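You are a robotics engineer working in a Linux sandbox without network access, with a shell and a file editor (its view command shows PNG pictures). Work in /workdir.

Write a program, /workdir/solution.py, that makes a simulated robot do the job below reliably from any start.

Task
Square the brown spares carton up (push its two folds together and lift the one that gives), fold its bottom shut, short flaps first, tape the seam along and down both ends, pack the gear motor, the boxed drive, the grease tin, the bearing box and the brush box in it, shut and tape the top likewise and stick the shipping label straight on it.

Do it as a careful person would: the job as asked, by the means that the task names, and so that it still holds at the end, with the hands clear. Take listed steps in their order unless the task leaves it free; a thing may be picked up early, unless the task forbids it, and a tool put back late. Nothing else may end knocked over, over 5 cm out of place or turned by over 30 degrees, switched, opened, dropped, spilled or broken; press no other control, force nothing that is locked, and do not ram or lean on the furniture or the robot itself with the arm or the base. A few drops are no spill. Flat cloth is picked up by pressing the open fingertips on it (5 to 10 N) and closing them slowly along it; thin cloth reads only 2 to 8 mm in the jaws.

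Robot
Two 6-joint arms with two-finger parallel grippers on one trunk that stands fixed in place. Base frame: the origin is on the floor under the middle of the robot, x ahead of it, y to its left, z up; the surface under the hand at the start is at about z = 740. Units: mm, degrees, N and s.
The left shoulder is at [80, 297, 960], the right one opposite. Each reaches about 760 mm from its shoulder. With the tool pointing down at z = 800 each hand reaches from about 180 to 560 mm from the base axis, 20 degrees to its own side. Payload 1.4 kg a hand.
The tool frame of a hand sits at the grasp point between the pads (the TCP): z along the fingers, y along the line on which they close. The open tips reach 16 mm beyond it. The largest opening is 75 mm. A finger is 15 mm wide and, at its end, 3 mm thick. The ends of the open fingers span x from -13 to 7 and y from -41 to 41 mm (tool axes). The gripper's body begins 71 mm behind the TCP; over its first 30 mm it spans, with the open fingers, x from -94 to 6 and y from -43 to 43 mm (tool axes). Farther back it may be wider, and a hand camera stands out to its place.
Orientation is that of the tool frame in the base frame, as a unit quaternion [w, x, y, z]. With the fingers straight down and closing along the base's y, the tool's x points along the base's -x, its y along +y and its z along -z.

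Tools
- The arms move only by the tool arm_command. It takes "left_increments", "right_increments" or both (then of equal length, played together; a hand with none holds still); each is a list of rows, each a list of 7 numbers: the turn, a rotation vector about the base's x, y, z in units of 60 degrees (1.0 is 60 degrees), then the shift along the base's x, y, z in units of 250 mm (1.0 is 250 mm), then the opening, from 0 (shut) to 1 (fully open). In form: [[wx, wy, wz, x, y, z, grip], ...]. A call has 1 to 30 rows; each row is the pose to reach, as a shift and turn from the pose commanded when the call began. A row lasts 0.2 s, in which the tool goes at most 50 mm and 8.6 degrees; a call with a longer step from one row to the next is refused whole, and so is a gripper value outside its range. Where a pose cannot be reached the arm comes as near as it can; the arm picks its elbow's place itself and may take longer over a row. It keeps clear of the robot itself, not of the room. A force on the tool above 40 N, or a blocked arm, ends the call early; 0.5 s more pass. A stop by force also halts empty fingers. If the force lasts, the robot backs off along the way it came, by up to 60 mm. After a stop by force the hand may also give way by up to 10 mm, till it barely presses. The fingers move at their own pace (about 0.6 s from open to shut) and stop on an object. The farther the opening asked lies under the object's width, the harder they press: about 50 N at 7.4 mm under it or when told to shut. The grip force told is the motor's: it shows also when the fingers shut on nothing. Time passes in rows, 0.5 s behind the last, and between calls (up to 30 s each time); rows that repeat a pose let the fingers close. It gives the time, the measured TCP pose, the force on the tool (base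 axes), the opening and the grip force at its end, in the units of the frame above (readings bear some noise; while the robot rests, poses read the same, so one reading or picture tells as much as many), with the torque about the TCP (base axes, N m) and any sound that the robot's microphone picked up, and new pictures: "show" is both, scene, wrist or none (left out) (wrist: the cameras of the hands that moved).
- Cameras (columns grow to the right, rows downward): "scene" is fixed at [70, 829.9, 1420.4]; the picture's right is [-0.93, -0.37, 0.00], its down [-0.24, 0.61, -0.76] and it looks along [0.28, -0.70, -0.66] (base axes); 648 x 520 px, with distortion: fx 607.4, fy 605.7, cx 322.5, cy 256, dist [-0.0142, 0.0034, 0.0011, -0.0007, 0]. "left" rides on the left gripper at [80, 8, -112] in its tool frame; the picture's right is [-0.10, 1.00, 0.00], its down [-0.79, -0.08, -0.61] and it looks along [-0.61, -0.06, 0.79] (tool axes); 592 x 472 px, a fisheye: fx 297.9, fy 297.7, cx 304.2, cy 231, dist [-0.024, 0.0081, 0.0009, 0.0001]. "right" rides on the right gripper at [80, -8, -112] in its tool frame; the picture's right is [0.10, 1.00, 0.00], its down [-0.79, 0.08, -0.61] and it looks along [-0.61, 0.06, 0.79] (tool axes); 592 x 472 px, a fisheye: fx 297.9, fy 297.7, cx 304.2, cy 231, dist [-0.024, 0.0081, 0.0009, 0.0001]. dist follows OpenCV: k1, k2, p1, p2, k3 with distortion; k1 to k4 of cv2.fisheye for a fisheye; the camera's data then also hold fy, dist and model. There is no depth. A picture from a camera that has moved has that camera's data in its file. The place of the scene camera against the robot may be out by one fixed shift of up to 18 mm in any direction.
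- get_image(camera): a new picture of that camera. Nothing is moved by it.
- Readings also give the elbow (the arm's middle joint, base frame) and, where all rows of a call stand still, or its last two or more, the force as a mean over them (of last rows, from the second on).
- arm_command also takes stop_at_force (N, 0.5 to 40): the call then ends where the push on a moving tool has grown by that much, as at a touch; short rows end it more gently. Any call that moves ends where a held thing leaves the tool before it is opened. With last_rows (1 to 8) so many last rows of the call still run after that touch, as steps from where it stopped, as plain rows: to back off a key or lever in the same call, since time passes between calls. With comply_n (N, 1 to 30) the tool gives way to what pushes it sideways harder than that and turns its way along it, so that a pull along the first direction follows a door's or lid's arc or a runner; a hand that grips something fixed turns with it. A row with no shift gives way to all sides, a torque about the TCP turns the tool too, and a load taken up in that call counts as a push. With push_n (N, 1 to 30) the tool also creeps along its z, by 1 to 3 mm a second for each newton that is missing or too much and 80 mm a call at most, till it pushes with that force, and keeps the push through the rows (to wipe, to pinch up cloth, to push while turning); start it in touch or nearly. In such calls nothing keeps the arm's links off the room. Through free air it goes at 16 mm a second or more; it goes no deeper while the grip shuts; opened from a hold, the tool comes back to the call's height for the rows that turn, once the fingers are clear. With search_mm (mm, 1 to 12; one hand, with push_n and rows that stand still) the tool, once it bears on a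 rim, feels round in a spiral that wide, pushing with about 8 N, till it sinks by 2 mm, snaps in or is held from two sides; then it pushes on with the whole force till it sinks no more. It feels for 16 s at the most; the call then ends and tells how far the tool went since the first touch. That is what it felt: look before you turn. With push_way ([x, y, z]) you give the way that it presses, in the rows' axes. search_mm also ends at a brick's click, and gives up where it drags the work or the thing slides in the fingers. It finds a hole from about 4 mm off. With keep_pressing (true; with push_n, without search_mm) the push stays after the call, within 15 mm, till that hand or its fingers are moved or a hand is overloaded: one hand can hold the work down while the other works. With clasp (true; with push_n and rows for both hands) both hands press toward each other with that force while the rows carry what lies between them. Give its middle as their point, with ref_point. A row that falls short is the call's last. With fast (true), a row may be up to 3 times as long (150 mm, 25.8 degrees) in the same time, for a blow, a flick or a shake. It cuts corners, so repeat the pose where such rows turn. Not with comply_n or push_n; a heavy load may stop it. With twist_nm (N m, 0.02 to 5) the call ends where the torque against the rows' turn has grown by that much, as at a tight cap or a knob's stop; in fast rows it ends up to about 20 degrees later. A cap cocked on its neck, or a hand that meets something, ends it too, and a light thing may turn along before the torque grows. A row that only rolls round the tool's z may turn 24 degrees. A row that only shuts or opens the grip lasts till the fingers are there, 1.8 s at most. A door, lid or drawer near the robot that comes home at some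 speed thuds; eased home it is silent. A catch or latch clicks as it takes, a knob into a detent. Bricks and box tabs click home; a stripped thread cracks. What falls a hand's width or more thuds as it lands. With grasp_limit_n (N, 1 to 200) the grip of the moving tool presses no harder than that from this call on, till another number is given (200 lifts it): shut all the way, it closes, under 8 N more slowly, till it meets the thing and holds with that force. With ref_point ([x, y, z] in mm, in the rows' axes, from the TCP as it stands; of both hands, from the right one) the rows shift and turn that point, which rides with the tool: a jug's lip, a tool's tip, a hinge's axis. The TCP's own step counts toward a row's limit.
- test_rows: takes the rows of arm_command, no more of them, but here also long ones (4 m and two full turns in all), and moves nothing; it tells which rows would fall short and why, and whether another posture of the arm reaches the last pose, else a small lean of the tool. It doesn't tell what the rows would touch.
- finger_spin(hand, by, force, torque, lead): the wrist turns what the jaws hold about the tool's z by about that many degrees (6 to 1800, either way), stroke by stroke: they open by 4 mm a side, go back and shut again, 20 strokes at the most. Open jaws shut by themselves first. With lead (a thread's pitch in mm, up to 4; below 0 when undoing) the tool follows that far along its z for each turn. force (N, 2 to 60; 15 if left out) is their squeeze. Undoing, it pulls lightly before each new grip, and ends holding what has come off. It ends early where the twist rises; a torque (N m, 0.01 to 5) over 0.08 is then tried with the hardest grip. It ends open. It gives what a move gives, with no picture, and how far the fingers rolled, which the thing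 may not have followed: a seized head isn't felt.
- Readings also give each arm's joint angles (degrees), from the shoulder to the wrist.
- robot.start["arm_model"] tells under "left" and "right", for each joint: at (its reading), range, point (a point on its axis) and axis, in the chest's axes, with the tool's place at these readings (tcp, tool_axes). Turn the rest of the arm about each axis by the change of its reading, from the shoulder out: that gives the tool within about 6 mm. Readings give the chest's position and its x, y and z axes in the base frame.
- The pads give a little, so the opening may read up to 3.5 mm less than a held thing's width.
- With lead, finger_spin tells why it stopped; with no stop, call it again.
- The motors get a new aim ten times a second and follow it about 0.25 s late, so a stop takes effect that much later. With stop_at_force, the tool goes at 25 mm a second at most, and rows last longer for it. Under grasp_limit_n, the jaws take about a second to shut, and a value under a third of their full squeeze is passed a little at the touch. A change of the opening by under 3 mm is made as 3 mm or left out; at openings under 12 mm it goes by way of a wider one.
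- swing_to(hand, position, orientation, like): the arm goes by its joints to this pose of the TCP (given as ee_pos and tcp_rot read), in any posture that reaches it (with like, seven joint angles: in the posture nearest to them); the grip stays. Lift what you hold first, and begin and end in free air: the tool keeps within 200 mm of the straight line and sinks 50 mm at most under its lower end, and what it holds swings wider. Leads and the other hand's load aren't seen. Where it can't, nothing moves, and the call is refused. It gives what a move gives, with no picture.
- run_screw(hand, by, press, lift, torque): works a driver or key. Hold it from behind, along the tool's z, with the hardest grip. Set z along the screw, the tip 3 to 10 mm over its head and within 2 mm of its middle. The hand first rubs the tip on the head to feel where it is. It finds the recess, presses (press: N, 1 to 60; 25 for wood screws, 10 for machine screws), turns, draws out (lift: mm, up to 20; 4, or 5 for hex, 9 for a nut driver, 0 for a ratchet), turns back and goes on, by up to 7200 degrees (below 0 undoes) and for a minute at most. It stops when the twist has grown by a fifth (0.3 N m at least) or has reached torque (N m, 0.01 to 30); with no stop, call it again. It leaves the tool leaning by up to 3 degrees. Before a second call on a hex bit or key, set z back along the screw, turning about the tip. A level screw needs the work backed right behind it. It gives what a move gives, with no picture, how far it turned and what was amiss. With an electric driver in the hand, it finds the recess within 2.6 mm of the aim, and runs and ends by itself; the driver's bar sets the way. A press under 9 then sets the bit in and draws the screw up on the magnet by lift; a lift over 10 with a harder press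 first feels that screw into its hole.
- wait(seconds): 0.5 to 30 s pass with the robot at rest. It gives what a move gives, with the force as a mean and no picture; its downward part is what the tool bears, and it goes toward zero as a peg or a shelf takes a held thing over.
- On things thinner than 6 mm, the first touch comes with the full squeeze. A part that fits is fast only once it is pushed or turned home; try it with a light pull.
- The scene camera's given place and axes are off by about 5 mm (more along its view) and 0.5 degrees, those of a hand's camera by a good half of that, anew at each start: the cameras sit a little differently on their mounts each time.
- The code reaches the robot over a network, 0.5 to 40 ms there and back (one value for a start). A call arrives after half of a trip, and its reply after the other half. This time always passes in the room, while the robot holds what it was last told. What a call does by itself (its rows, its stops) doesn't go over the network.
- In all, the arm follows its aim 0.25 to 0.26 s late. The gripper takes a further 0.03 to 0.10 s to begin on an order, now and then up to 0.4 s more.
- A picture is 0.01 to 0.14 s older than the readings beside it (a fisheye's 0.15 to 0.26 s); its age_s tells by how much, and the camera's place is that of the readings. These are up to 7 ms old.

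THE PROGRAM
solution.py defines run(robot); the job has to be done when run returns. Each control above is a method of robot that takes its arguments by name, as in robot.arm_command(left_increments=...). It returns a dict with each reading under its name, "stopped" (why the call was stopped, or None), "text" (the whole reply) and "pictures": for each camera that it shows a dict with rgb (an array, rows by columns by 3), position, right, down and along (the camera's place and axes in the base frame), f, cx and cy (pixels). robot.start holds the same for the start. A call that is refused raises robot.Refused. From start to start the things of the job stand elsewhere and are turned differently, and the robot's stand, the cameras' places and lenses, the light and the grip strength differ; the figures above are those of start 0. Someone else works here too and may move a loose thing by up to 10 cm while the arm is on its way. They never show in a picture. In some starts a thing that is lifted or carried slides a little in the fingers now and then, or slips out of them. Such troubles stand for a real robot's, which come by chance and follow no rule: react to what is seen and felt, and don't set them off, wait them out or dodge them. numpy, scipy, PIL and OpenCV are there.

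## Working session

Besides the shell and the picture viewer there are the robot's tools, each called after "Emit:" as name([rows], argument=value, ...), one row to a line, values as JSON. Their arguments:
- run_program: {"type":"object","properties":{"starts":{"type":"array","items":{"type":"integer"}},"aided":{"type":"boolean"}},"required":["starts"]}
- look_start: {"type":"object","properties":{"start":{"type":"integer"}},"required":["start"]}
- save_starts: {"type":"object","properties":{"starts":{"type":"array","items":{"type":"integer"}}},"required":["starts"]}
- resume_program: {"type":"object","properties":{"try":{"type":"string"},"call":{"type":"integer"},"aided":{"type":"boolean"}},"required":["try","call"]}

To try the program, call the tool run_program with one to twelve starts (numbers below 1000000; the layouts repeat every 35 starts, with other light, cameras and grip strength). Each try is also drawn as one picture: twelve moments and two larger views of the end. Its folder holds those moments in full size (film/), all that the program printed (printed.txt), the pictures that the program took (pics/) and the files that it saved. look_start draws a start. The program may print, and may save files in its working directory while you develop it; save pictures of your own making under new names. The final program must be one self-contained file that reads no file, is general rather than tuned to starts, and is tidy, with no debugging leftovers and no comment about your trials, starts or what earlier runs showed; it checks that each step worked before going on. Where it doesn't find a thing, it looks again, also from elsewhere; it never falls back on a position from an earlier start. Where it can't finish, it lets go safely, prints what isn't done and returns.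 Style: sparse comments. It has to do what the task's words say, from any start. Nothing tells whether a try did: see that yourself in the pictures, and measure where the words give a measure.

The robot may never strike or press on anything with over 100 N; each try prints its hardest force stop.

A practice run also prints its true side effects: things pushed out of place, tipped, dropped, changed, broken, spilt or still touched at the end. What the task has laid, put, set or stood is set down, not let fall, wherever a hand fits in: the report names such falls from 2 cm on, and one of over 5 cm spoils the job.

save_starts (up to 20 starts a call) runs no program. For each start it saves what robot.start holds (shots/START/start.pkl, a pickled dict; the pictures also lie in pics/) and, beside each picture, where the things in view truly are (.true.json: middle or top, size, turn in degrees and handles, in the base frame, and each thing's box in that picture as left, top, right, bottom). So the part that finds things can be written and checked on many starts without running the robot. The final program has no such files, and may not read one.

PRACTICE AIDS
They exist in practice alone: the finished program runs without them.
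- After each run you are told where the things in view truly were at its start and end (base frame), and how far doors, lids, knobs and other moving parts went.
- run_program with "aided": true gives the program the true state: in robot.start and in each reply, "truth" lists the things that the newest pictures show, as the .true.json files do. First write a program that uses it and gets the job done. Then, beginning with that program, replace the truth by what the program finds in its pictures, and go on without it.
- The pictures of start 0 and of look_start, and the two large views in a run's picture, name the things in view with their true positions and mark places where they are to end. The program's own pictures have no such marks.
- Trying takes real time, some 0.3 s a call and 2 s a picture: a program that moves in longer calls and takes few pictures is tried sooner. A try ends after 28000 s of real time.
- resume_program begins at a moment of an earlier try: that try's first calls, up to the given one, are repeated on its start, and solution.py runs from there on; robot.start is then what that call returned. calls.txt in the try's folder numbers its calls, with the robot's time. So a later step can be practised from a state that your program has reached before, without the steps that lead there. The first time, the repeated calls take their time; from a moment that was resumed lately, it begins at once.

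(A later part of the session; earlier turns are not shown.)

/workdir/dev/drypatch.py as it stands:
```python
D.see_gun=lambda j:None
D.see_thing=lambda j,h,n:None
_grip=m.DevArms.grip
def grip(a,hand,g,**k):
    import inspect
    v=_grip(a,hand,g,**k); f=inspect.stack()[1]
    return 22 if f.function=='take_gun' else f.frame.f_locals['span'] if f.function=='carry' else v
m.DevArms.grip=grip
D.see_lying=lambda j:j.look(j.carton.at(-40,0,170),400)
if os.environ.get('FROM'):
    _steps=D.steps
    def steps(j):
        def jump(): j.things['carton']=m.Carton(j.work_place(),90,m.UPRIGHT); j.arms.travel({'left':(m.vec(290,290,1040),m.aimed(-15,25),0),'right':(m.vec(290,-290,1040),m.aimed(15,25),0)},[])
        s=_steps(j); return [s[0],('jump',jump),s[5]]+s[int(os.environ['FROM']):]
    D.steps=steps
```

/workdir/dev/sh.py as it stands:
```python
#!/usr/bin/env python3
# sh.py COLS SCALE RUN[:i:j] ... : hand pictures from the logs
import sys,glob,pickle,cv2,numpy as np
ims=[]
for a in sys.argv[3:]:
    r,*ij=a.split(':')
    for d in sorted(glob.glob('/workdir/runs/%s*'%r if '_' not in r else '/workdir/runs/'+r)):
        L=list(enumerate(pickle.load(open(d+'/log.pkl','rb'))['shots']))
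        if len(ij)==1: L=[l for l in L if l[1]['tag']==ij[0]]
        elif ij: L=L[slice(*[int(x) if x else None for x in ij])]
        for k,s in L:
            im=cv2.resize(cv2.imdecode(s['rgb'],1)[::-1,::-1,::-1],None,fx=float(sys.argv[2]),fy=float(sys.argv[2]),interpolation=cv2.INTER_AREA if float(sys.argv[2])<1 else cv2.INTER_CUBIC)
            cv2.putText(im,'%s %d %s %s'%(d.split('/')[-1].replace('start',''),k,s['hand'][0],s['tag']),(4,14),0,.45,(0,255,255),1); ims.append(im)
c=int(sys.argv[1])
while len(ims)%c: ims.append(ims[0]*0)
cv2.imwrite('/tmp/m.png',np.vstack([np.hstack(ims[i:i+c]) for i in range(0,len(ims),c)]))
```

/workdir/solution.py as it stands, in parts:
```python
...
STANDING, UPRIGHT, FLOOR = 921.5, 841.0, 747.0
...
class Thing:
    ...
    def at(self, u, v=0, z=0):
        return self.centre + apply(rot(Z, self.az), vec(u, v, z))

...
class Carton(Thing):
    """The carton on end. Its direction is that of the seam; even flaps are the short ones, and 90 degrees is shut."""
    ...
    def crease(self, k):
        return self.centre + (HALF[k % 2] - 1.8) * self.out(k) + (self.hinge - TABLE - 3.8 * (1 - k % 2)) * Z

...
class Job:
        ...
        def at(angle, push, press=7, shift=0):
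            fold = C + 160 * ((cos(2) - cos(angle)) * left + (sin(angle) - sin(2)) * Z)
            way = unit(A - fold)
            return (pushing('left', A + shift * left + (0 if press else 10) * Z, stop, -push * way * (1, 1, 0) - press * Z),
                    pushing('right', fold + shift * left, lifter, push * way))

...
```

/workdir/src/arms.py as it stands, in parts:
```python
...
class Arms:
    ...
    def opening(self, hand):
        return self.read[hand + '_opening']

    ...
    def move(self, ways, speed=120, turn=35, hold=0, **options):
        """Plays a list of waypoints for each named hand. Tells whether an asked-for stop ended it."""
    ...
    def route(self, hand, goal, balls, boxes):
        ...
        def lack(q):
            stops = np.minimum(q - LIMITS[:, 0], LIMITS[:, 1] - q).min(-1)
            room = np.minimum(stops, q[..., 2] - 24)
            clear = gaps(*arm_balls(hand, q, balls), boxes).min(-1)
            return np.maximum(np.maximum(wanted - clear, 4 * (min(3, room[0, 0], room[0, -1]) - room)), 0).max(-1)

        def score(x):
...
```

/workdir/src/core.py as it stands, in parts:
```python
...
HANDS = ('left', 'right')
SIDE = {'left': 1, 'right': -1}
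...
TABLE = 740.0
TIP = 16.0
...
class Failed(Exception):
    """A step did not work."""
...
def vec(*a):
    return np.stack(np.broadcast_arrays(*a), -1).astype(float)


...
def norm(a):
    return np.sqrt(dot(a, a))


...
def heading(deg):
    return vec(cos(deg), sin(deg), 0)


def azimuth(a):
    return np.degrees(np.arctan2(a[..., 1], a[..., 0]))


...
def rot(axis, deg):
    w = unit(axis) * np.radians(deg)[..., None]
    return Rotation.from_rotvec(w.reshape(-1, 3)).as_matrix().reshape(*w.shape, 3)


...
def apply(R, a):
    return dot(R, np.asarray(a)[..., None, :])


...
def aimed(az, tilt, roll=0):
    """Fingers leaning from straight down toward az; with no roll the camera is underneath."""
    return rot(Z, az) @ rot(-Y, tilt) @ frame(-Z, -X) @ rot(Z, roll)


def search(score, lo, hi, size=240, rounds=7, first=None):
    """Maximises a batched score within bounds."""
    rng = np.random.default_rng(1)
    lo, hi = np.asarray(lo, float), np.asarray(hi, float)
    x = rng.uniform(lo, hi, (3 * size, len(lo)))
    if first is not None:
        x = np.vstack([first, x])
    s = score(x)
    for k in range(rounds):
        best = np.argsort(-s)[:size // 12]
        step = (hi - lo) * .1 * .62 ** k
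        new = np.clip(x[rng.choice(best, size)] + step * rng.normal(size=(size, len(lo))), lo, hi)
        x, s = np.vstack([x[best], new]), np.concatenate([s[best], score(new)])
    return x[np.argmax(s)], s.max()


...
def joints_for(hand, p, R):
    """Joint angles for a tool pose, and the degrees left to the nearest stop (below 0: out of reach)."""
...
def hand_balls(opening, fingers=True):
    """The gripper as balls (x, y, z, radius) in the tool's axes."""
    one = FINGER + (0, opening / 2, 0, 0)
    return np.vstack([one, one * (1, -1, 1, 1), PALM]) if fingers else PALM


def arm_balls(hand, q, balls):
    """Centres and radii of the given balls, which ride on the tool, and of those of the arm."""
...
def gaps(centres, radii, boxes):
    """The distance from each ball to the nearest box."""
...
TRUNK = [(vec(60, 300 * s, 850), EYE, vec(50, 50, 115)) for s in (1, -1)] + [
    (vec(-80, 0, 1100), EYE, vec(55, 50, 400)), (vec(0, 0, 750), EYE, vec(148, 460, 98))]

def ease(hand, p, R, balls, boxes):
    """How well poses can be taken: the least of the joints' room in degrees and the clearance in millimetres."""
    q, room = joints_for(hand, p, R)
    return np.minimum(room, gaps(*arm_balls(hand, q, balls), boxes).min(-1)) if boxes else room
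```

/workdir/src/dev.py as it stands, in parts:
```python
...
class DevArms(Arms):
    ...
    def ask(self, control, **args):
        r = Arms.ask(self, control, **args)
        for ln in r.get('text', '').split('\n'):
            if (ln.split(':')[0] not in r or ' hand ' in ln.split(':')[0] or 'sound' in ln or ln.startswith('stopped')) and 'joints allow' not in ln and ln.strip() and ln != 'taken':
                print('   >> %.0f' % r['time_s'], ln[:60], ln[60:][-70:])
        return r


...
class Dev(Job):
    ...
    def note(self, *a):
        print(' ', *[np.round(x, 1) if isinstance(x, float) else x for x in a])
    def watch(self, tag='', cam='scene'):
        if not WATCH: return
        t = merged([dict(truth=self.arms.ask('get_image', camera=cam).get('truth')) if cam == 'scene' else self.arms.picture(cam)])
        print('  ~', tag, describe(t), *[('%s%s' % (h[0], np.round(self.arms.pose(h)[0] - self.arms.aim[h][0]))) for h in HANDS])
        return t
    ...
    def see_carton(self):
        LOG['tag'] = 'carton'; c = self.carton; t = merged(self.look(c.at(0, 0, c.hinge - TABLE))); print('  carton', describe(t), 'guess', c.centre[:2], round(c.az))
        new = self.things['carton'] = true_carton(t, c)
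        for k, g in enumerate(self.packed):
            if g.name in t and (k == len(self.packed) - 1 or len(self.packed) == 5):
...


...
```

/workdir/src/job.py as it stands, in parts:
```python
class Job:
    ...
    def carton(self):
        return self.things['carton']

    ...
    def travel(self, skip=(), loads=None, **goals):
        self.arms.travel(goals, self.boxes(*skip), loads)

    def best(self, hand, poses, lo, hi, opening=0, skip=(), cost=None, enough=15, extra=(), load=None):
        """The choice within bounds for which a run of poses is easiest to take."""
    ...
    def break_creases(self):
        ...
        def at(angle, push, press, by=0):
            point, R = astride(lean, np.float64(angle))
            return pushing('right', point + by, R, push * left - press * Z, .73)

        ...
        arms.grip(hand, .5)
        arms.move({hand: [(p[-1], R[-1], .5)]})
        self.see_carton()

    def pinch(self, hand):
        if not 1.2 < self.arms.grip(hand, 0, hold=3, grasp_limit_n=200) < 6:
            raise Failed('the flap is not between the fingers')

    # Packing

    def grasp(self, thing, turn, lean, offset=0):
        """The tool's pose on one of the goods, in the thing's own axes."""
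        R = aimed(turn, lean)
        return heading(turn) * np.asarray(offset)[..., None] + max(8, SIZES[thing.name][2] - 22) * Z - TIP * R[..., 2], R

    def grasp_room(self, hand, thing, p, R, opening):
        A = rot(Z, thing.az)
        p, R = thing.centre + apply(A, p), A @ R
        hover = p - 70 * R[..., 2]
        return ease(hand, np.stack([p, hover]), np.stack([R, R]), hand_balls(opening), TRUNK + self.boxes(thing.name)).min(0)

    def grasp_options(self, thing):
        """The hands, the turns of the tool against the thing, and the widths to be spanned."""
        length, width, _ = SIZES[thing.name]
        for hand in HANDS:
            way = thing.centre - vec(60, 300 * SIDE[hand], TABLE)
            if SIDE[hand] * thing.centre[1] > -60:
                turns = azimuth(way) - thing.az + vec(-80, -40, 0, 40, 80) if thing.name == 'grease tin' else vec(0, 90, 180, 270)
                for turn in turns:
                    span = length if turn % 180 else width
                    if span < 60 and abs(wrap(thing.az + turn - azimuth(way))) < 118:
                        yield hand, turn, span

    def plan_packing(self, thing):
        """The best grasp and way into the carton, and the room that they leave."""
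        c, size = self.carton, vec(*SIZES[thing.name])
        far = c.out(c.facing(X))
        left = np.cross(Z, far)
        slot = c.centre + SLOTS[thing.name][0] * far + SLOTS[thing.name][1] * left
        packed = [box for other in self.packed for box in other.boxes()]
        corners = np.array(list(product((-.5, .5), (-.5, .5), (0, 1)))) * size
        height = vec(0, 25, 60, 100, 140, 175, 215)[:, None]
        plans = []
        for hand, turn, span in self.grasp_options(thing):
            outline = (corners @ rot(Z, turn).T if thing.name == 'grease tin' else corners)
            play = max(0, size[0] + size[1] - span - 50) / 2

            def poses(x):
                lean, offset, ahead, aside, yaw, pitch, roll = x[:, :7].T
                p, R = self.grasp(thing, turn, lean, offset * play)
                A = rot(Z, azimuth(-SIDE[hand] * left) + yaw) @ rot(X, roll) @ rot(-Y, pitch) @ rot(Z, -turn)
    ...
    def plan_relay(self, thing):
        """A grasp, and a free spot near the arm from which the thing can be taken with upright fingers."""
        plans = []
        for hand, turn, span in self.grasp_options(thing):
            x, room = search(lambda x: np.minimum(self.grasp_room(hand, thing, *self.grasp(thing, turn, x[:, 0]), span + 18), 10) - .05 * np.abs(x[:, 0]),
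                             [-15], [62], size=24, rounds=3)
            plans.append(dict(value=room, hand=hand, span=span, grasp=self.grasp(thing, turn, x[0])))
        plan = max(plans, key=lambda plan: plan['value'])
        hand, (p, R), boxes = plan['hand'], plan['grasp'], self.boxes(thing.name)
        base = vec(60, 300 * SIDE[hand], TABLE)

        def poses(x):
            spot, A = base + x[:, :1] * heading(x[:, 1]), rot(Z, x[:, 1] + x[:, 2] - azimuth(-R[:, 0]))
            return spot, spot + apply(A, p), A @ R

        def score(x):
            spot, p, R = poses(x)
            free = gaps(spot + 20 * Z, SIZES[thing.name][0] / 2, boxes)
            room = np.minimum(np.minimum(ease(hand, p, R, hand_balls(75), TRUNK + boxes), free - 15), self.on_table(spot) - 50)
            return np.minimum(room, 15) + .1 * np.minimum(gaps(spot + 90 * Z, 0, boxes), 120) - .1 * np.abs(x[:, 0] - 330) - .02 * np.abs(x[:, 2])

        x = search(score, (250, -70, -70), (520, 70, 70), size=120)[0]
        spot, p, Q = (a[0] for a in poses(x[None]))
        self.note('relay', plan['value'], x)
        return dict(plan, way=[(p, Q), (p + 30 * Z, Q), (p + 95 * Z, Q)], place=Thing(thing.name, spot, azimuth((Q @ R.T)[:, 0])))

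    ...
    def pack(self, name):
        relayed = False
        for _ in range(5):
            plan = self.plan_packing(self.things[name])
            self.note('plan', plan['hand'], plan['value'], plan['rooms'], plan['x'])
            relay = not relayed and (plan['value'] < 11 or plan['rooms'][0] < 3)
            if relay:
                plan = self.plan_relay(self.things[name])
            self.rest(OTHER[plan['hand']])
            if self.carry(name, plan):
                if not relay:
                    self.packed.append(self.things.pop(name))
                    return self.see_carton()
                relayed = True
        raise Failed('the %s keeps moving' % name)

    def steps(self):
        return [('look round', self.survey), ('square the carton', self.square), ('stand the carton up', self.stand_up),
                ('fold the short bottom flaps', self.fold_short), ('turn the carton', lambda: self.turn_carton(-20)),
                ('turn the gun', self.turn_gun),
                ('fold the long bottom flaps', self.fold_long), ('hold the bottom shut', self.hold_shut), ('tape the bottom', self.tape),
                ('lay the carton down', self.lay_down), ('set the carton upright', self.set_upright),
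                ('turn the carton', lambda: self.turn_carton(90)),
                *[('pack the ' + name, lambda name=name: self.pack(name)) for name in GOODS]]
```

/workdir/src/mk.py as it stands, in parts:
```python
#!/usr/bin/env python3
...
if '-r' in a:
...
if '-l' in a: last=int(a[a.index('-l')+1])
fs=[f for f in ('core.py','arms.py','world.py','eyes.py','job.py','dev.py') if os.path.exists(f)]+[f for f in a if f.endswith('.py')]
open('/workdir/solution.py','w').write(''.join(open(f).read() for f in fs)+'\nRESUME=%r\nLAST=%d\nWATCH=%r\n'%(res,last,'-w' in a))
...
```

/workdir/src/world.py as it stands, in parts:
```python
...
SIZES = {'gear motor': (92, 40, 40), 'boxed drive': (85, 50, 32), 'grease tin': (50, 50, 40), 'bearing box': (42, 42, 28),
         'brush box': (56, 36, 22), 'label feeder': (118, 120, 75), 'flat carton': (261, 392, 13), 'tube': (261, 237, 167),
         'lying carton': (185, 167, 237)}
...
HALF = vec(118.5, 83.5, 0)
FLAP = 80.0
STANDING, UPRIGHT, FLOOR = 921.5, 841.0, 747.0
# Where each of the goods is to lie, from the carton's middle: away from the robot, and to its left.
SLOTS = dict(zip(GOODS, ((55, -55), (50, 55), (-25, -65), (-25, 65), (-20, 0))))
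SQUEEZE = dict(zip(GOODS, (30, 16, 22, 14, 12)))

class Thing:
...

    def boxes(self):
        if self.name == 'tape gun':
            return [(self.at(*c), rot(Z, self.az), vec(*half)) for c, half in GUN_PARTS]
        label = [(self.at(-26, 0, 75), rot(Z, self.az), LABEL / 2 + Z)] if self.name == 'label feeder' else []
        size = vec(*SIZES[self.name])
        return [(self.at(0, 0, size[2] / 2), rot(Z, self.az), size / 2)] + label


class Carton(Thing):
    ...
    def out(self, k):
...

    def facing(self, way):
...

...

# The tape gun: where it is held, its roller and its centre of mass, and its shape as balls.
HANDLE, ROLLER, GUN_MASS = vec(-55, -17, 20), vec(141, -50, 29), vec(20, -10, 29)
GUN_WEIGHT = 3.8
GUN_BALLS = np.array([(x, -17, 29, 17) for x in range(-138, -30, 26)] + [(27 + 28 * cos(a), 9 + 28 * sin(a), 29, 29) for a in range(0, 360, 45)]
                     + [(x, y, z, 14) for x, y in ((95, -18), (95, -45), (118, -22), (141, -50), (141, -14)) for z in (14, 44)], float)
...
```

```bash
cd /workdir/src; python - <<'E'
s=open('job.py').read()
a=s.index('    def grasp(self'); b=s.index("        base = vec(60, 300 * SIDE[hand], TABLE)\n")
s=s[:a]+'''    def grasp(self, thing, turn, lean, offset=0):
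        """The tool's pose on one of the goods, in the thing's own axes."""
        R = aimed(turn, lean)
        return heading(turn) * np.asarray(offset)[..., None] + max(8, SIZES[thing.name][2] - 22) * Z - TIP * R[..., 2], R

    def grasp_options(self, thing):
        """For each hand and width to be spanned: the best turn of the tool at each of the LEANS, and the room that it leaves."""
        length, width, _ = SIZES[thing.name]
        A, boxes = rot(Z, thing.az), TRUNK + self.boxes(thing.name)
        for hand, span in product(HANDS, {width, length}):
            if SIDE[hand] * thing.centre[1] > -60 and span < 60:
                turns = np.arange(0, 360, 15 if thing.name == 'grease tin' else 90 if length == width else 180) + 90.0 * (span != width)
                p, R = self.grasp(thing, turns[:, None], LEANS)
                p, R = thing.centre + apply(A, p), A @ R
                room = np.minimum(*(ease(hand, p - back * R[..., 2], R, hand_balls(span + 20), boxes) for back in (0, 70)))
                yield hand, span, turns[room.argmax(0)], room.max(0)

    def plan_packing(self, thing):
        """The best grasp and way into the carton."""
        c, (length, width, tall) = self.carton, SIZES[thing.name]
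        far = c.out(c.facing(X))
        left = np.cross(Z, far)
        slot = c.centre + SLOTS[thing.name][0] * far + SLOTS[thing.name][1] * left
        packed = [box for other in self.packed for box in other.boxes()]
        height = vec(0, 30, 70, 110, 150, 195)[:, None]
        plans = []
        for hand, span, turns, outside in self.grasp_options(thing):
            along = length + width - span
            corners = np.array(list(product((-.5, 0, .5), (-.5, .5), (0, 1)))) * (along, span, tall)
            play = max(0, along - 50) / 2

            def poses(x):
                lean, offset, ahead, aside, yaw, pitch, roll = x[:, :7].T
                p, R = self.grasp(thing, 0.0, lean, offset * play)
                A = rot(Z, azimuth(-SIDE[hand] * left) + yaw) @ rot(X, roll) @ rot(-Y, pitch)
                low = apply(A[:, None], corners)[..., 2].min(1, keepdims=True)
                foot = c.centre + ahead[:, None] * far + aside[:, None] * left + (FLOOR - TABLE - low) * Z
                way = (foot + apply(A, p))[:, None] + height * (Z + x[:, None, 7:8] * far + x[:, None, 8:9] * left)
                share = (height[:, 0] / 195) ** 1.5
                B = rot(-left, x[:, 9:10] * share) @ rot(far, x[:, 10:] * share) @ A[:, None]
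                return way, B @ R[:, None], way[:, :, None] + apply(B[:, :, None], (corners - p[:, None])[:, None]), foot, A

            def rooms(x):
                p, R, load, foot, _ = poses(x)
                walls = (HALF[:2] - 3.6 - np.abs((load[:, :-1] - c.centre) @ rot(Z, c.az))[..., :2]).min((1, 2, 3))
                reach, clear = joints_for(hand, p, R)[1].min(-1), ease(hand, p, R, hand_balls(span + 12), c.boxes(), False).min(-1)
                others = np.minimum(gaps(load[:, :2], 0, packed).min((1, 2)), 3 + ease(hand, p[:, 0], R[:, 0], hand_balls(span + 12), packed, False))
                return np.stack([np.interp(x[:, 0], LEANS, outside), reach, clear, walls, others]), norm(foot - slot)

            def score(x):
                room, off = rooms(x)
                tilt = np.hypot(x[:, 5], x[:, 6])
                lack = np.maximum(vec(6, 5, 11, 6, 5)[:, None] - room, 0)
                return -lack.sum(0) - .15 * off - .1 * tilt - np.maximum(tilt - 16, 0) - .05 * np.abs(x[:, 4]) - np.abs(x[:, 1])

            x, value = search(score, (-25, -1, -55, -80, -15, -16, -16, -.3, -.4, -5, -25), (40, 1, 55, 80, 15, 16, 16, .3, .4, 35, 25), rounds=12)
            p, R, _, foot, A = (a[0] for a in poses(x[None]))
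            turn = turns[np.abs(LEANS - x[0]).argmin()]
            plans.append(dict(value=value, hand=hand, span=span, grasp=self.grasp(thing, turn, x[0], x[1] * play), way=list(zip(p, R)), x=x,
                              rooms=rooms(x[None])[0][:, 0], place=Thing(thing.name, foot, azimuth(A[:, 0]) + 90 * (span != width), FLOOR)))
        return max(plans, key=lambda plan: plan['value'])

    def plan_relay(self, thing):
        """A grasp, and a free spot near the arm from which the thing can be taken with upright fingers."""
        plans = []
        for hand, span, turns, room in self.grasp_options(thing):
            value = np.minimum(room, 10) - .05 * np.abs(LEANS)
            k = value.argmax()
            plans.append(dict(value=value[k], hand=hand, span=span, grasp=self.grasp(thing, turns[k], LEANS[k])))
        plan = max(plans, key=lambda plan: plan['value'])
        hand, (p, R), boxes = plan['hand'], plan['grasp'], self.boxes(thing.name)
'''+s[b:]
s=s.replace("relay = not relayed and (plan['value'] < 11 or plan['rooms'][0] < 3)","relay = not relayed and (plan['rooms'][0] < 3 or plan['rooms'][0] < 8 and plan['value'] < -8)")
open('job.py','w').write(s)
s=open('core.py').read()
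s=s.replace('''def ease(hand, p, R, balls, boxes):''','''def ease(hand, p, R, balls, boxes, joints=True):''').replace('''    return np.minimum(room, gaps(*arm_balls(hand, q, balls), boxes).min(-1)) if boxes else room
''','''    clear = gaps(*arm_balls(hand, q, balls), boxes).min(-1)
    return np.minimum(room, clear) if joints else clear
''')
s=s.replace("step = (hi - lo) * .1 * .62 ** k","step = (hi - lo) * .1 * .04 ** (k / rounds)")
open('core.py','w').write(s)
s=open('world.py').read()
s=s.replace("SQUEEZE =","LEANS = np.arange(-25, 66, 5.0)\nSQUEEZE =")
open('world.py','w').write(s)
E
./mk.py; cd ../dev; FROM=12 python dry.py 5 0 2 2>&1 | grep -v '^\[\|opened\|folded\|held\|fork\|park\|lifted\|down' | sed 's/np.float64//g' | tail -60
```

```text
== start 5
  plan right -12.3 [  5.6   9.3   9.9  36.6 960. ] [-5.9  0.9 15.7 -9.5  0.5  5.8 -2.6 -0.2  0.   8.5  2.8]
  relay 9.8 [329.6  13.    0.3]
  plan right -10.7 [  6.1  20.3   9.6  20.5 960. ] [-13.8   1.   32.8 -18.7   7.8   9.3  -5.8  -0.2   0.1  19.    2.6]
  plan left -19.5 [ 7.8 16.3  0.1 23.2  4.1] [-20.1   0.5  31.6  29.3   2.8  12.    9.7  -0.2  -0.4  22.2  -8.1]
  relay 7.3 [330.3  19.8  23.3]
  plan left -16.4 [33.6 26.3  6.4 21.1  3.4] [ -3.9   0.7  27.8  13.    8.9   3.8  15.4   0.   -0.1  14.3 -24.6]
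  plan right -16.7 [36.8 25.4 -2.9 19.7  7.6] [ -1.8   0.1 -25.8 -64.1  -0.4   8.9  -1.7   0.2   0.3  18.2   3.8]
  plan left -16.8 [27.9 41.1 -3.1 18.1  5.8] [ 14.3   0.4 -30.3  75.3  -1.2  -1.4  -0.4   0.   -0.   18.5  -7.6]
  plan left -22.0 [24.7 23.4  3.7 20.7 -2.8] [  8.6  -0.6 -31.5 -32.   -0.6   2.4  -8.6   0.3   0.1  21.4 -13.8]
  sim 196 s, cpu 8 s
== start 0
  plan right -9.5 [ 23.8  19.5  11.3  28.1 960. ] [-15.8   1.   30.7 -18.5   0.2  11.4  -7.   -0.2   0.1  23.8   5.8]
  plan left -16.5 [43.1 22.9  5.7 24.5  4.2] [-15.4   0.2  30.5   5.8   2.7  12.   10.5  -0.2  -0.2  30.6 -16.5]
  plan right -17.5 [35.1 12.1 -2.8 22.5  5.1] [ -5.6   0.8 -32.3 -60.2   0.1   5.6   4.    0.1   0.3  13.9   5.1]
  plan left -17.9 [10.7 17.2 -3.3 15.   5.2] [ 31.3   0.1 -26.6  67.6   0.6 -14.2  -1.7  -0.    0.1   7.9  14.5]
  plan left -14.3 [11.   9.6 -0.2 33.1  5.6] [  7.3  -0.3 -27.4   1.5  -1.4  -7.7   2.1   0.2   0.1  -4.2 -15.5]
  sim 154 s, cpu 8 s
== start 2
MISSING ['label feeder']
  plan right -17.6 [ 22.4  22.6  -3.6  12.  960. ] [ 21.4  -0.   46.2 -55.9   2.3  -0.3  -8.4  -0.2  -0.    6.7   9.6]
  plan left -17.5 [ 8.7 25.1 -2.9 12.8  7.4] [ 1.7 -0.3 37.8 54.4 -6.4 -1.2  6.  -0.2 -0.4 28.4  5. ]
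  plan right -15.4 [12.9 22.  -2.9 27.8 11.5] [  9.1  -0.1 -22.6 -62.1   0.1   0.   -1.    0.2   0.   20.   21.4]
  plan left -18.1 [ 6.2 17.7 -3.8 25.4  7.9] [ 27.8  -0.4 -27.   55.2   4.2  -5.4   2.    0.1   0.1   4.6  13.5]
  relay 8.5 [358.1  -0.4   4.1]
  plan left -15.9 [35.6 24.9 -2.9 22.5  5.5] [  1.3   0.1 -24.9  69.1   0.4   4.6  -0.    0.   -0.    9.3  -7.4]
  plan left -9.2 [36.6 22.2  4.8 42.2  5.2] [  3.7   0.7 -17.6   0.8  -0.5  -4.3   5.5   0.2  -0.1  11.9 -21.6]
  sim 170 s, cpu 8 s
```

```bash
cd /workdir/dev; cat > s12.py <<'E'
import sys; sys.path.insert(0,'/workdir')
from solution import *
for cx in (385,470):
  c=Carton(vec(cx,0,0),90,UPRIGHT)
  W=[(c.at(0,0,40)+(HALF[k%2]+46.4)*c.out(k),rot(Z,c.az+90*k),vec(50,220,141)) for k in range(4)]
  for roll in (0,8,15):
    print('cx',cx,'roll',roll)
    for lean in (-40,-30,-20,-10,0,15,30):
        a,b=np.meshgrid(np.arange(-80,81,2.),np.arange(-50,51,2.),indexing='ij')
        R=rot(Y,-roll)@aimed(-90,lean); p=vec(cx+b,a,781)
        q,room=joints_for('left',p,R+0*p[...,None]); cl=gaps(*arm_balls('left',q,hand_balls(56)),W).min(-1)
        ok=(cl>9)
        print('  lean',lean,'best %.0f'%cl.max(),*(('own',a[ok].min(),a[ok].max(),'ahead',b[ok].min(),b[ok].max(),'room %.0f'%room[ok].min()) if ok.any() else ()))
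E
python s12.py
```

```text
cx 385 roll 0
  lean -40 best -16
  lean -30 best -4
  lean -20 best -6
  lean -10 best -7
  lean 0 best 2
  lean 15 best 5
  lean 30 best 5
cx 385 roll 8
  lean -40 best -21
  lean -30 best -5
  lean -20 best -7
  lean -10 best -5
  lean 0 best 5
  lean 15 best 5
  lean 30 best 5
cx 385 roll 15
  lean -40 best -23
  lean -30 best -6
  lean -20 best -8
  lean -10 best -5
  lean 0 best 6
  lean 15 best 5
  lean 30 best 5
cx 470 roll 0
  lean -40 best -8
  lean -30 best -1
  lean -20 best -4
  lean -10 best -4
  lean 0 best 4
  lean 15 best 6
  lean 30 best 5
cx 470 roll 8
  lean -40 best -7
  lean -30 best -2
  lean -20 best -5
  lean -10 best -3
  lean 0 best 7
  lean 15 best 5
  lean 30 best 5
cx 470 roll 15
  lean -40 best -7
  lean -30 best -3
  lean -20 best -5
  lean -10 best -2
  lean 0 best 8
  lean 15 best 5
  lean 30 best 5
```

```bash
cd /workdir/dev; cat > s12.py <<'E'
import sys; sys.path.insert(0,'/workdir')
from solution import *
B=hand_balls(56)
for cx,z in ((400,783),(400,792),(400,801)):
  c=Carton(vec(cx,0,0),90,UPRIGHT)
  W=[(c.at(0,0,40-2*(1-k%2))+(HALF[k%2]+46.4)*c.out(k),rot(Z,c.az+90*k),vec(50,220,141)) for k in range(4)]
  for roll in (0,14):
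    print('z',z,'roll',roll)
    for lean in (-30,-20,-10,0,15,30,40):
        a,b=np.meshgrid(np.arange(-80,81,2.),np.arange(-50,51,2.),indexing='ij')
        R=rot(Y,-roll)@aimed(-90,lean); p=vec(cx+b,a,z)
        q,room=joints_for('left',p,R+0*p[...,None]); g=gaps(*arm_balls('left',q,B),W); cl=g.min(-1)
        ok=(cl>6); i=np.unravel_index(cl.argmax(),cl.shape); ks=np.argsort(g[i])[:3]
        print('  lean',lean,'best %.0f at'%cl.max(),a[i],b[i],*[B[k,:3].round() if k<len(B) else 'arm%d'%(k-len(B)) for k in ks],*(('own',a[ok].min(),a[ok].max(),'ahead',b[ok].min(),b[ok].max()) if ok.any() else ()))
E
python s12.py; ./sh.py 2 1.2 061:15:16 071:-1: 
```

```text
z 783 roll 0
  lean -30 best -3 at 80.0 4.0 arm3 [  91.    8. -124.] [  91.   -8. -124.]
  lean -20 best -4 at 58.0 4.0 arm3 [  91.    8. -124.] [  91.   -8. -124.]
  lean -10 best -5 at 30.0 -2.0 [  91.    8. -124.] [  91.   -8. -124.] arm3
  lean 0 best 4 at -4.0 8.0 arm3 [  91.    8. -124.] [  91.   -8. -124.]
  lean 15 best 5 at -34.0 -24.0 [-80.  39. -48.] [-80. -39. -48.] [-30. -39. -48.]
  lean 30 best 5 at -54.0 -24.0 [-80.  39. -48.] [-80. -39. -48.] [-30. -39. -48.]
  lean 40 best 7 at -64.0 -22.0 [  91.    8. -124.] [  91.   -8. -124.] [-55. -39. -48.] own -66.0 -64.0 ahead -22.0 22.0
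z 783 roll 14
  lean -30 best -5 at 80.0 34.0 arm3 [-80.  39. -48.] [  91.   -8. -124.]
  lean -20 best -7 at 58.0 12.0 [  91.   -8. -124.] arm3 [  91.    8. -124.]
  lean -10 best -3 at 28.0 36.0 [  91.    8. -124.] [  91.   -8. -124.] arm3
  lean 0 best 8 at -8.0 34.0 arm3 [-55.  39. -48.] [ -4.  39. -48.] own -12.0 -6.0 ahead 2.0 36.0
  lean 15 best 5 at -34.0 0.0 [-80.  39. -48.] [-80. -39. -48.] arm0
  lean 30 best 5 at -54.0 2.0 [-80.  39. -48.] [-80. -39. -48.] arm0
  lean 40 best 7 at -64.0 6.0 [  91.    8. -124.] [  91.   -8. -124.] arm0 own -66.0 -64.0 ahead 4.0 34.0
z 792 roll 0
  lean -30 best -3 at 80.0 4.0 arm3 [  91.    8. -124.] [  91.   -8. -124.]
  lean -20 best 0 at 64.0 -28.0 [  91.    8. -124.] [  91.   -8. -124.] arm3
  lean -10 best -1 at 28.0 6.0 arm3 [  91.    8. -124.] [  91.   -8. -124.]
  lean 0 best 10 at -8.0 -16.0 [  91.    8. -124.] [  91.   -8. -124.] arm3 own -12.0 -6.0 ahead -22.0 22.0
  lean 15 best 5 at -34.0 -24.0 [-80.  39. -48.] [-80. -39. -48.] [-30. -39. -48.]
  lean 30 best 5 at -54.0 -24.0 [-80.  39. -48.] [-80. -39. -48.] [-30. -39. -48.]
  lean 40 best 7 at -64.0 -22.0 [  91.    8. -124.] [  91.   -8. -124.] [-55. -39. -48.] own -66.0 -64.0 ahead -22.0 22.0
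z 792 roll 14
  lean -30 best -5 at 80.0 34.0 arm3 [-80.  39. -48.] [-55.  39. -48.]
  lean -20 best -3 at 60.0 32.0 [  91.   -8. -124.] arm3 [  91.    8. -124.]
  lean -10 best 1 at 24.0 38.0 [-80.  39. -48.] arm3 [  91.   -8. -124.]
  lean 0 best 10 at -8.0 -2.0 [  91.    8. -124.] [  91.   -8. -124.] arm0 own -12.0 -6.0 ahead -8.0 36.0
  lean 15 best 5 at -34.0 -6.0 [-80.  39. -48.] [-80. -39. -48.] [-84. -33. -77.]
  lean 30 best 5 at -54.0 -4.0 [-80.  39. -48.] [-80. -39. -48.] arm0
  lean 40 best 7 at -64.0 4.0 [  91.    8. -124.] [  91.   -8. -124.] arm0 own -66.0 -64.0 ahead 2.0 34.0
z 801 roll 0
  lean -30 best -3 at 80.0 4.0 arm3 arm2 [  91.    8. -124.]
  lean -20 best 8 at 70.0 -18.0 [  91.    8. -124.] [  91.   -8. -124.] arm3 own 68.0 80.0 ahead -22.0 -6.0
  lean -10 best 5 at 28.0 2.0 [  91.    8. -124.] [  91.   -8. -124.] arm3
  lean 0 best 10 at -8.0 -18.0 [  91.    8. -124.] [  91.   -8. -124.] [-84. -33. -77.] own -12.0 -4.0 ahead -22.0 22.0
  lean 15 best 5 at -34.0 -24.0 [-80.  39. -48.] [-80. -39. -48.] [-30. -39. -48.]
  lean 30 best 5 at -54.0 -24.0 [-80.  39. -48.] [-80. -39. -48.] [-30. -39. -48.]
  lean 40 best 7 at -64.0 -22.0 [  91.    8. -124.] [  91.   -8. -124.] [-55. -39. -48.] own -66.0 -64.0 ahead -22.0 22.0
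z 801 roll 14
  lean -30 best -5 at 80.0 34.0 arm3 [-80.  39. -48.] [-55.  39. -48.]
  lean -20 best 3 at 64.0 26.0 [  91.   -8. -124.] arm3 [  91.    8. -124.]
  lean -10 best 7 at 20.0 32.0 [-80.  39. -48.] arm3 [-55.  39. -48.] own 18.0 22.0 ahead -2.0 32.0
  lean 0 best 10 at -8.0 -6.0 [  91.   -8. -124.] [  91.    8. -124.] [-84. -33. -77.] own -12.0 -6.0 ahead -10.0 36.0
  lean 15 best 5 at -34.0 -6.0 [-80.  39. -48.] [-80. -39. -48.] [-84. -33. -77.]
  lean 30 best 5 at -54.0 -4.0 [-80.  39. -48.] [-80. -39. -48.] [-84. -33. -77.]
  lean 40 best 7 at -64.0 0.0 [  91.    8. -124.] [  91.   -8. -124.] [-84. -33. -77.] own -66.0 -64.0 ahead -2.0 34.0
```

View /tmp/m.png

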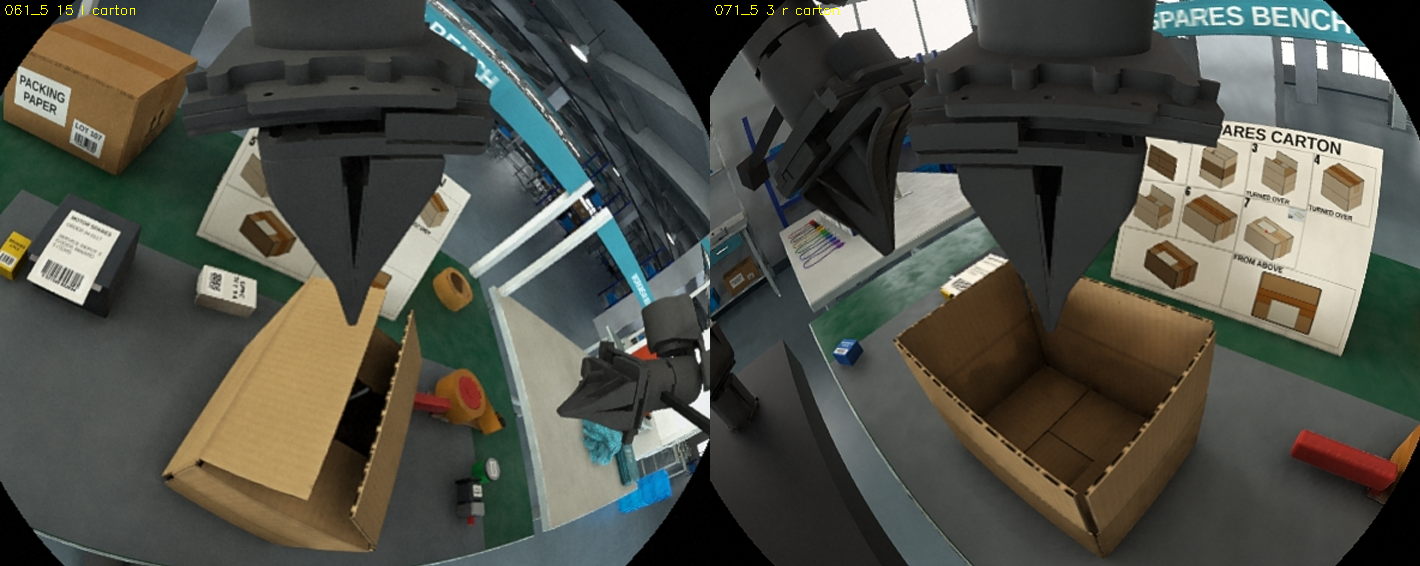

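```bash
cd /workdir/dev; cat > s12.py <<'E'
import sys; sys.path.insert(0,'/workdir')
from solution import *
def thick(c):
    o=[]
    for k in range(4):
        R,top,w=rot(Z,c.az+90*k),c.crease(k),HALF[1-k%2]; F=R@rot(-Y,c.flaps[k])
        o+=[(top-50*Z+18.2*R[:,0],R,vec(20,w,50)),(top+40*F[:,2]+18.2*F[:,0],F,vec(20,w,40))]
    return o
B=hand_balls(56)
for sp in (-30,-45):
 for cx,z in ((400,775),(400,790)):
  c=Carton(vec(cx,0,0),90,UPRIGHT,(sp,0,sp,0)); W=thick(c)
  for roll in (0,14):
    print('splay',sp,'z',z,'roll',roll,end=': ')
    for lean in (-15,0,15,30):
        a,b=np.meshgrid(np.arange(-80,81,2.),np.arange(-50,51,2.),indexing='ij')
        R=rot(Y,-roll)@aimed(-90,lean); p=vec(cx+b,a,z)
        q,room=joints_for('left',p,R+0*p[...,None]); g=gaps(*arm_balls('left',q,B),W); cl=g.min(-1)
        ok=(cl>9); i=np.unravel_index(cl.argmax(),cl.shape); k=np.argmin(g[i])
        print('| %d: %.0f'%(lean,cl.max()),B[k,:3].round() if k<len(B) else 'arm%d'%(k-len(B)),*(('own %d..%d ahead %d..%d'%(a[ok].min(),a[ok].max(),b[ok].min(),b[ok].max()),) if ok.any() else ()),end=' ')
    print()
E
python s12.py
```

```text
splay -30 z 775 roll 0: | -15: 16 [-80. -39. -48.] own 26..68 ahead -20..-8 | 0: 17 arm3 own -14..22 ahead -20..-4 | 15: 13 [  91.   -8. -124.] own -30..-22 ahead -20..18 | 30: 9 [-80.  39. -48.] 
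splay -30 z 775 roll 14: | -15: 19 [-80.  39. -48.] own 24..66 ahead 6..28 | 0: 21 [-80.  39. -48.] own -10..20 ahead 8..32 | 15: 11 [-80. -39. -48.] own -30..-26 ahead 10..32 | 30: 6 [  91.   -8. -124.] 
splay -30 z 790 roll 0: | -15: 16 [-80. -39. -48.] own 18..80 ahead -20..-8 | 0: 22 [-80. -39. -48.] own -14..32 ahead -20..12 | 15: 20 [-80.  39. -48.] own -38..-14 ahead -20..20 | 30: 14 [-80.  39. -48.] own -66..-54 ahead -20..20 
splay -30 z 790 roll 14: | -15: 21 arm0 own 16..74 ahead 4..28 | 0: 24 arm0 own -14..28 ahead 0..32 | 15: 16 [  91.   -8. -124.] own -30..-16 ahead -2..32 | 30: 10 [-80. -39. -48.] own -58..-56 ahead 4..32 
splay -45 z 775 roll 0: | -15: 16 [-80. -39. -48.] own 10..80 ahead -20..-6 | 0: 17 arm3 own -14..40 ahead -20..-4 | 15: 15 [  91.   -8. -124.] own -30..-16 ahead -20..18 | 30: 10 [  91.   -8. -124.] own -58..-58 ahead -20..20 
splay -45 z 775 roll 14: | -15: 19 [-80.  39. -48.] own 10..80 ahead 6..28 | 0: 21 [-80.  39. -48.] own -10..34 ahead 8..32 | 15: 13 [  91.   -8. -124.] own -30..-22 ahead 10..32 | 30: 6 [  91.   -8. -124.] 
splay -45 z 790 roll 0: | -15: 16 arm3 own 8..80 ahead -20..-6 | 0: 22 [-80. -39. -48.] own -14..56 ahead -20..12 | 15: 23 [-80.  39. -48.] own -40..-2 ahead -20..20 | 30: 17 [  91.   -8. -124.] own -74..-54 ahead -20..20 
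splay -45 z 790 roll 14: | -15: 21 arm0 own 8..80 ahead 4..28 | 0: 24 arm0 own -14..50 ahead 0..32 | 15: 19 [  91.   -8. -124.] own -30..-6 ahead -2..32 | 30: 12 [  91.   -8. -124.] own -62..-56 ahead 4..32 
```

```bash
cd /workdir/src; python - <<'E'
s=open('world.py').read()
a=s.index("    def boxes(self):\n        boxes = []"); b=s.index("\n\n\n# The tape gun")
s=s[:a]+'''    def boxes(self, thick=1.8):
        """Walls and flaps; what they are made thicker by is added outside."""
        boxes = []
        for k in range(4):
            R, top, width = rot(Z, self.az + 90 * k), self.crease(k), HALF[1 - k % 2]
            F = R @ rot(-Y, self.flaps[k])
            boxes += [(top - (top[2] - TABLE) / 2 * Z + (thick - 1.8) * R[:, 0], R, vec(thick, width, (top[2] - TABLE) / 2)),
                      (top + F @ vec(thick - 1.8, 0, FLAP / 2), F, vec(thick, width - 5, FLAP / 2))]
        return boxes'''+s[b:]
s=s.replace("((55, -55), (50, 55), (-25, -65), (-25, 65), (-20, 0))","((50, -60), (45, 60), (-30, -72), (-30, 72), (-20, 0))")
open('world.py','w').write(s)
s=open('job.py').read()
s=s.replace("""    # Packing
""","""    # Packing

    def splay(self):
        \"\"\"Bends the short flaps outward, both at once, to let a hand and its camera into the carton.\"\"\"
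        arms, c = self.arms, self.carton
        angle, up = np.array([(0, 115), (0, 66), (25, 66), (50, 66), (74, 66), (55, 66), (40, 66), (40, 120)], float).T
        ways = {}
        for hand in HANDS:
            k = c.facing(SIDE[hand] * Y)

            def poses(x):
                F = rot(Z, c.az + 90 * k) @ rot(Y, angle)
                return c.crease(k) + apply(F, vec(0, SIDE[hand] * x[:, 1:], up)), F @ aimed(-90 * SIDE[hand], x[:, :1])

            x, room = self.best(hand, poses, (10, -10), (50, 40), 30, ['carton'], lambda x: np.abs(x - (25, 0)) @ (.1, .1))
            self.note('splay', x, room)
            ways[hand] = list(zip(*(a[0] for a in poses(x[None]))))

        def go(stages, grip, **how):
            arms.move({h: [(*way[k], grip) for k in stages] for h, way in ways.items()}, **how)

        self.travel(**{h: (*way[0], .6) for h, way in ways.items()})
        go([1], .6, speed=70)
        go([1], 0, hold=3, grasp_limit_n=200)
        if not all(1.2 < arms.opening(h) < 6 for h in HANDS):
            raise Failed('the flaps are not between the fingers')
        go([2, 3, 4], 0, turn=30)
        self.watch('splayed')
        arms.ask('wait', seconds=3)
        go([5, 6], 0, turn=30)
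        go([6, 7], .4, speed=70)
        c.flaps[::2] = -40
        self.see_carton()
""")
s=s.replace("max(8, SIZES[thing.name][2] - 22)","max(8, SIZES[thing.name][2] - 18)")
s=s.replace("hand_balls(span + 12), c.boxes(), False)","hand_balls(span + 12), c.boxes(20), False)")
s=s.replace("lean, offset, ahead, aside, yaw, pitch, roll = x[:, :7].T","lean, offset, ahead, aside, yaw, pitch, roll = x[:, :7].T")
s=s.replace("(FLOOR - TABLE - low) * Z","(FLOOR - TABLE - low + x[:, 11:]) * Z").replace("rot(far, x[:, 10:] * share)","rot(far, x[:, 10:11] * share)")
s=s.replace("-.4, -5, -25), (40, 1, 55, 80, 15, 16, 16, .3, .4, 35, 25), rounds=12)","-.4, -5, -25, 0), (40, 1, 55, 80, 15, 16, 16, .3, .4, 35, 25, 8), rounds=12)")
s=s.replace("- np.abs(x[:, 1])\n","- np.abs(x[:, 1]) - .2 * x[:, 11]\n")
s=s.replace("*[('pack the ' + name","('spread the short flaps', self.splay), *[('pack the ' + name")
open('job.py','w').write(s)
E
./mk.py; cd ../dev; FROM=12 python dry.py 5 0 2 2>&1 | grep -v '^\[\|opened\|folded\|held\|fork\|park\|lifted\|down' | sed 's/np.float64//g' | tail -60
```

```text
== start 5
  splay [25. -0.] 20.6
  splay [25. -0.] 20.6
  plan right -3.9 [  7.7  26.1  11.3  11.6 960. ] [ -5.1   0.1  37.7 -56.2   0.6   1.1 -11.1  -0.2   0.3  23.7   2.    0. ]
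  plan left -5.7 [ 8.5 12.5 11.1  9.5  5.8] [-24.3  -0.3  31.   59.   -8.6   0.    8.7  -0.1  -0.1  22.9  -0.6   4.6]
  plan right -5.5 [39.5 13.3 10.9 28.5  4.9] [  6.1   0.1 -26.4 -60.1  -0.7  -9.    6.7   0.1   0.   25.3  -2.8   3.6]
  plan left -11.8 [27.9 28.1 11.8 33.   5.1] [ 14.4  -0.2 -25.7  10.1   0.1  -8.8  -5.1   0.    0.1  10.3 -20.6   4.4]
  plan left -10.5 [14.9 27.  10.  25.1  2.3] [ 17.3   0.7 -26.5  -4.3  -1.3  -5.5  -9.5   0.1   0.1  19.1 -15.2   7.9]
  sim 183 s, cpu 9 s
== start 0
  splay [25. -0.] 20.6
  splay [25. -0.] 20.6
  plan right -4.9 [ 31.9   8.5  11.2   7.7 960. ] [ -9.2   0.7  40.7 -56.5  14.2  -0.1  -7.9  -0.2   0.   14.8  -8.9   1.7]
  plan left -5.2 [43.5 27.4 11.5 12.2 19.9] [-11.7  -0.   26.3  57.1  -3.6  -0.4   9.7   0.1   0.   14.8 -11.1   2.6]
  plan right -5.7 [35.5 25.1 10.3 12.5  4.9] [ -0.6  -0.7 -24.1 -72.8  -1.3  -6.    4.7   0.2  -0.1  16.9  24.4   4. ]
  plan left -13.8 [ 9.8 13.7 11.  12.9 -3.3] [-21.6  -0.1 -22.5  75.5  11.4   4.2   2.2   0.1  -0.1  34.4   2.2   7.5]
  plan left -3.7 [15.6 28.4 11.4 31.8  5.1] [ 11.3  -0.3 -29.3  -1.   -1.5  -3.4  -5.8   0.1   0.1   4.7 -22.6   1.6]
  sim 168 s, cpu 10 s
== start 2
MISSING ['label feeder']
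  splay [25. -0.] 16.2
  splay [25. -0.] 23.6
  plan right -5.4 [ 28.8  10.2  11.   10.2 960. ] [ -4.   -0.   43.6 -58.    2.   -0.4 -14.5  -0.1   0.   28.8  -0.2   5.1]
  plan left -7.5 [17.  24.1 11.4  8.8 14.5] [ 6.2 -0.2 19.5 47.5  9.8 -7.6 12.4  0.1 -0.3 34.2  9.4  1.3]
  plan right -5.7 [ 9.8  5.5 10.7 17.6  4.8] [  5.    0.  -17.2 -54.8  -0.   -7.1   0.7   0.1  -0.1  19.1   5.4   3.3]
  plan left -23.4 [ 2.8  5.1  4.1 19.3  3.7] [-25.   -0.1 -37.   13.2   7.   10.4  -6.1   0.1   0.2  32.3  -3.4   5.1]
  relay 8.5 [359.    4.3   0. ]
  plan left -16.1 [39.1 12.5 10.9 34.9  2. ] [  5.6   0.1 -24.   -6.4  -0.1   0.5  -3.1   0.2  -0.   22.7   8.8   3.8]
  plan left -9.9 [36.3 22.5 12.5 37.5 -2.6] [  3.4   0.1 -24.4  -2.   -0.1   0.8  -2.4   0.1   0.   30.6   9.5   1.5]
  sim 187 s, cpu 11 s
```

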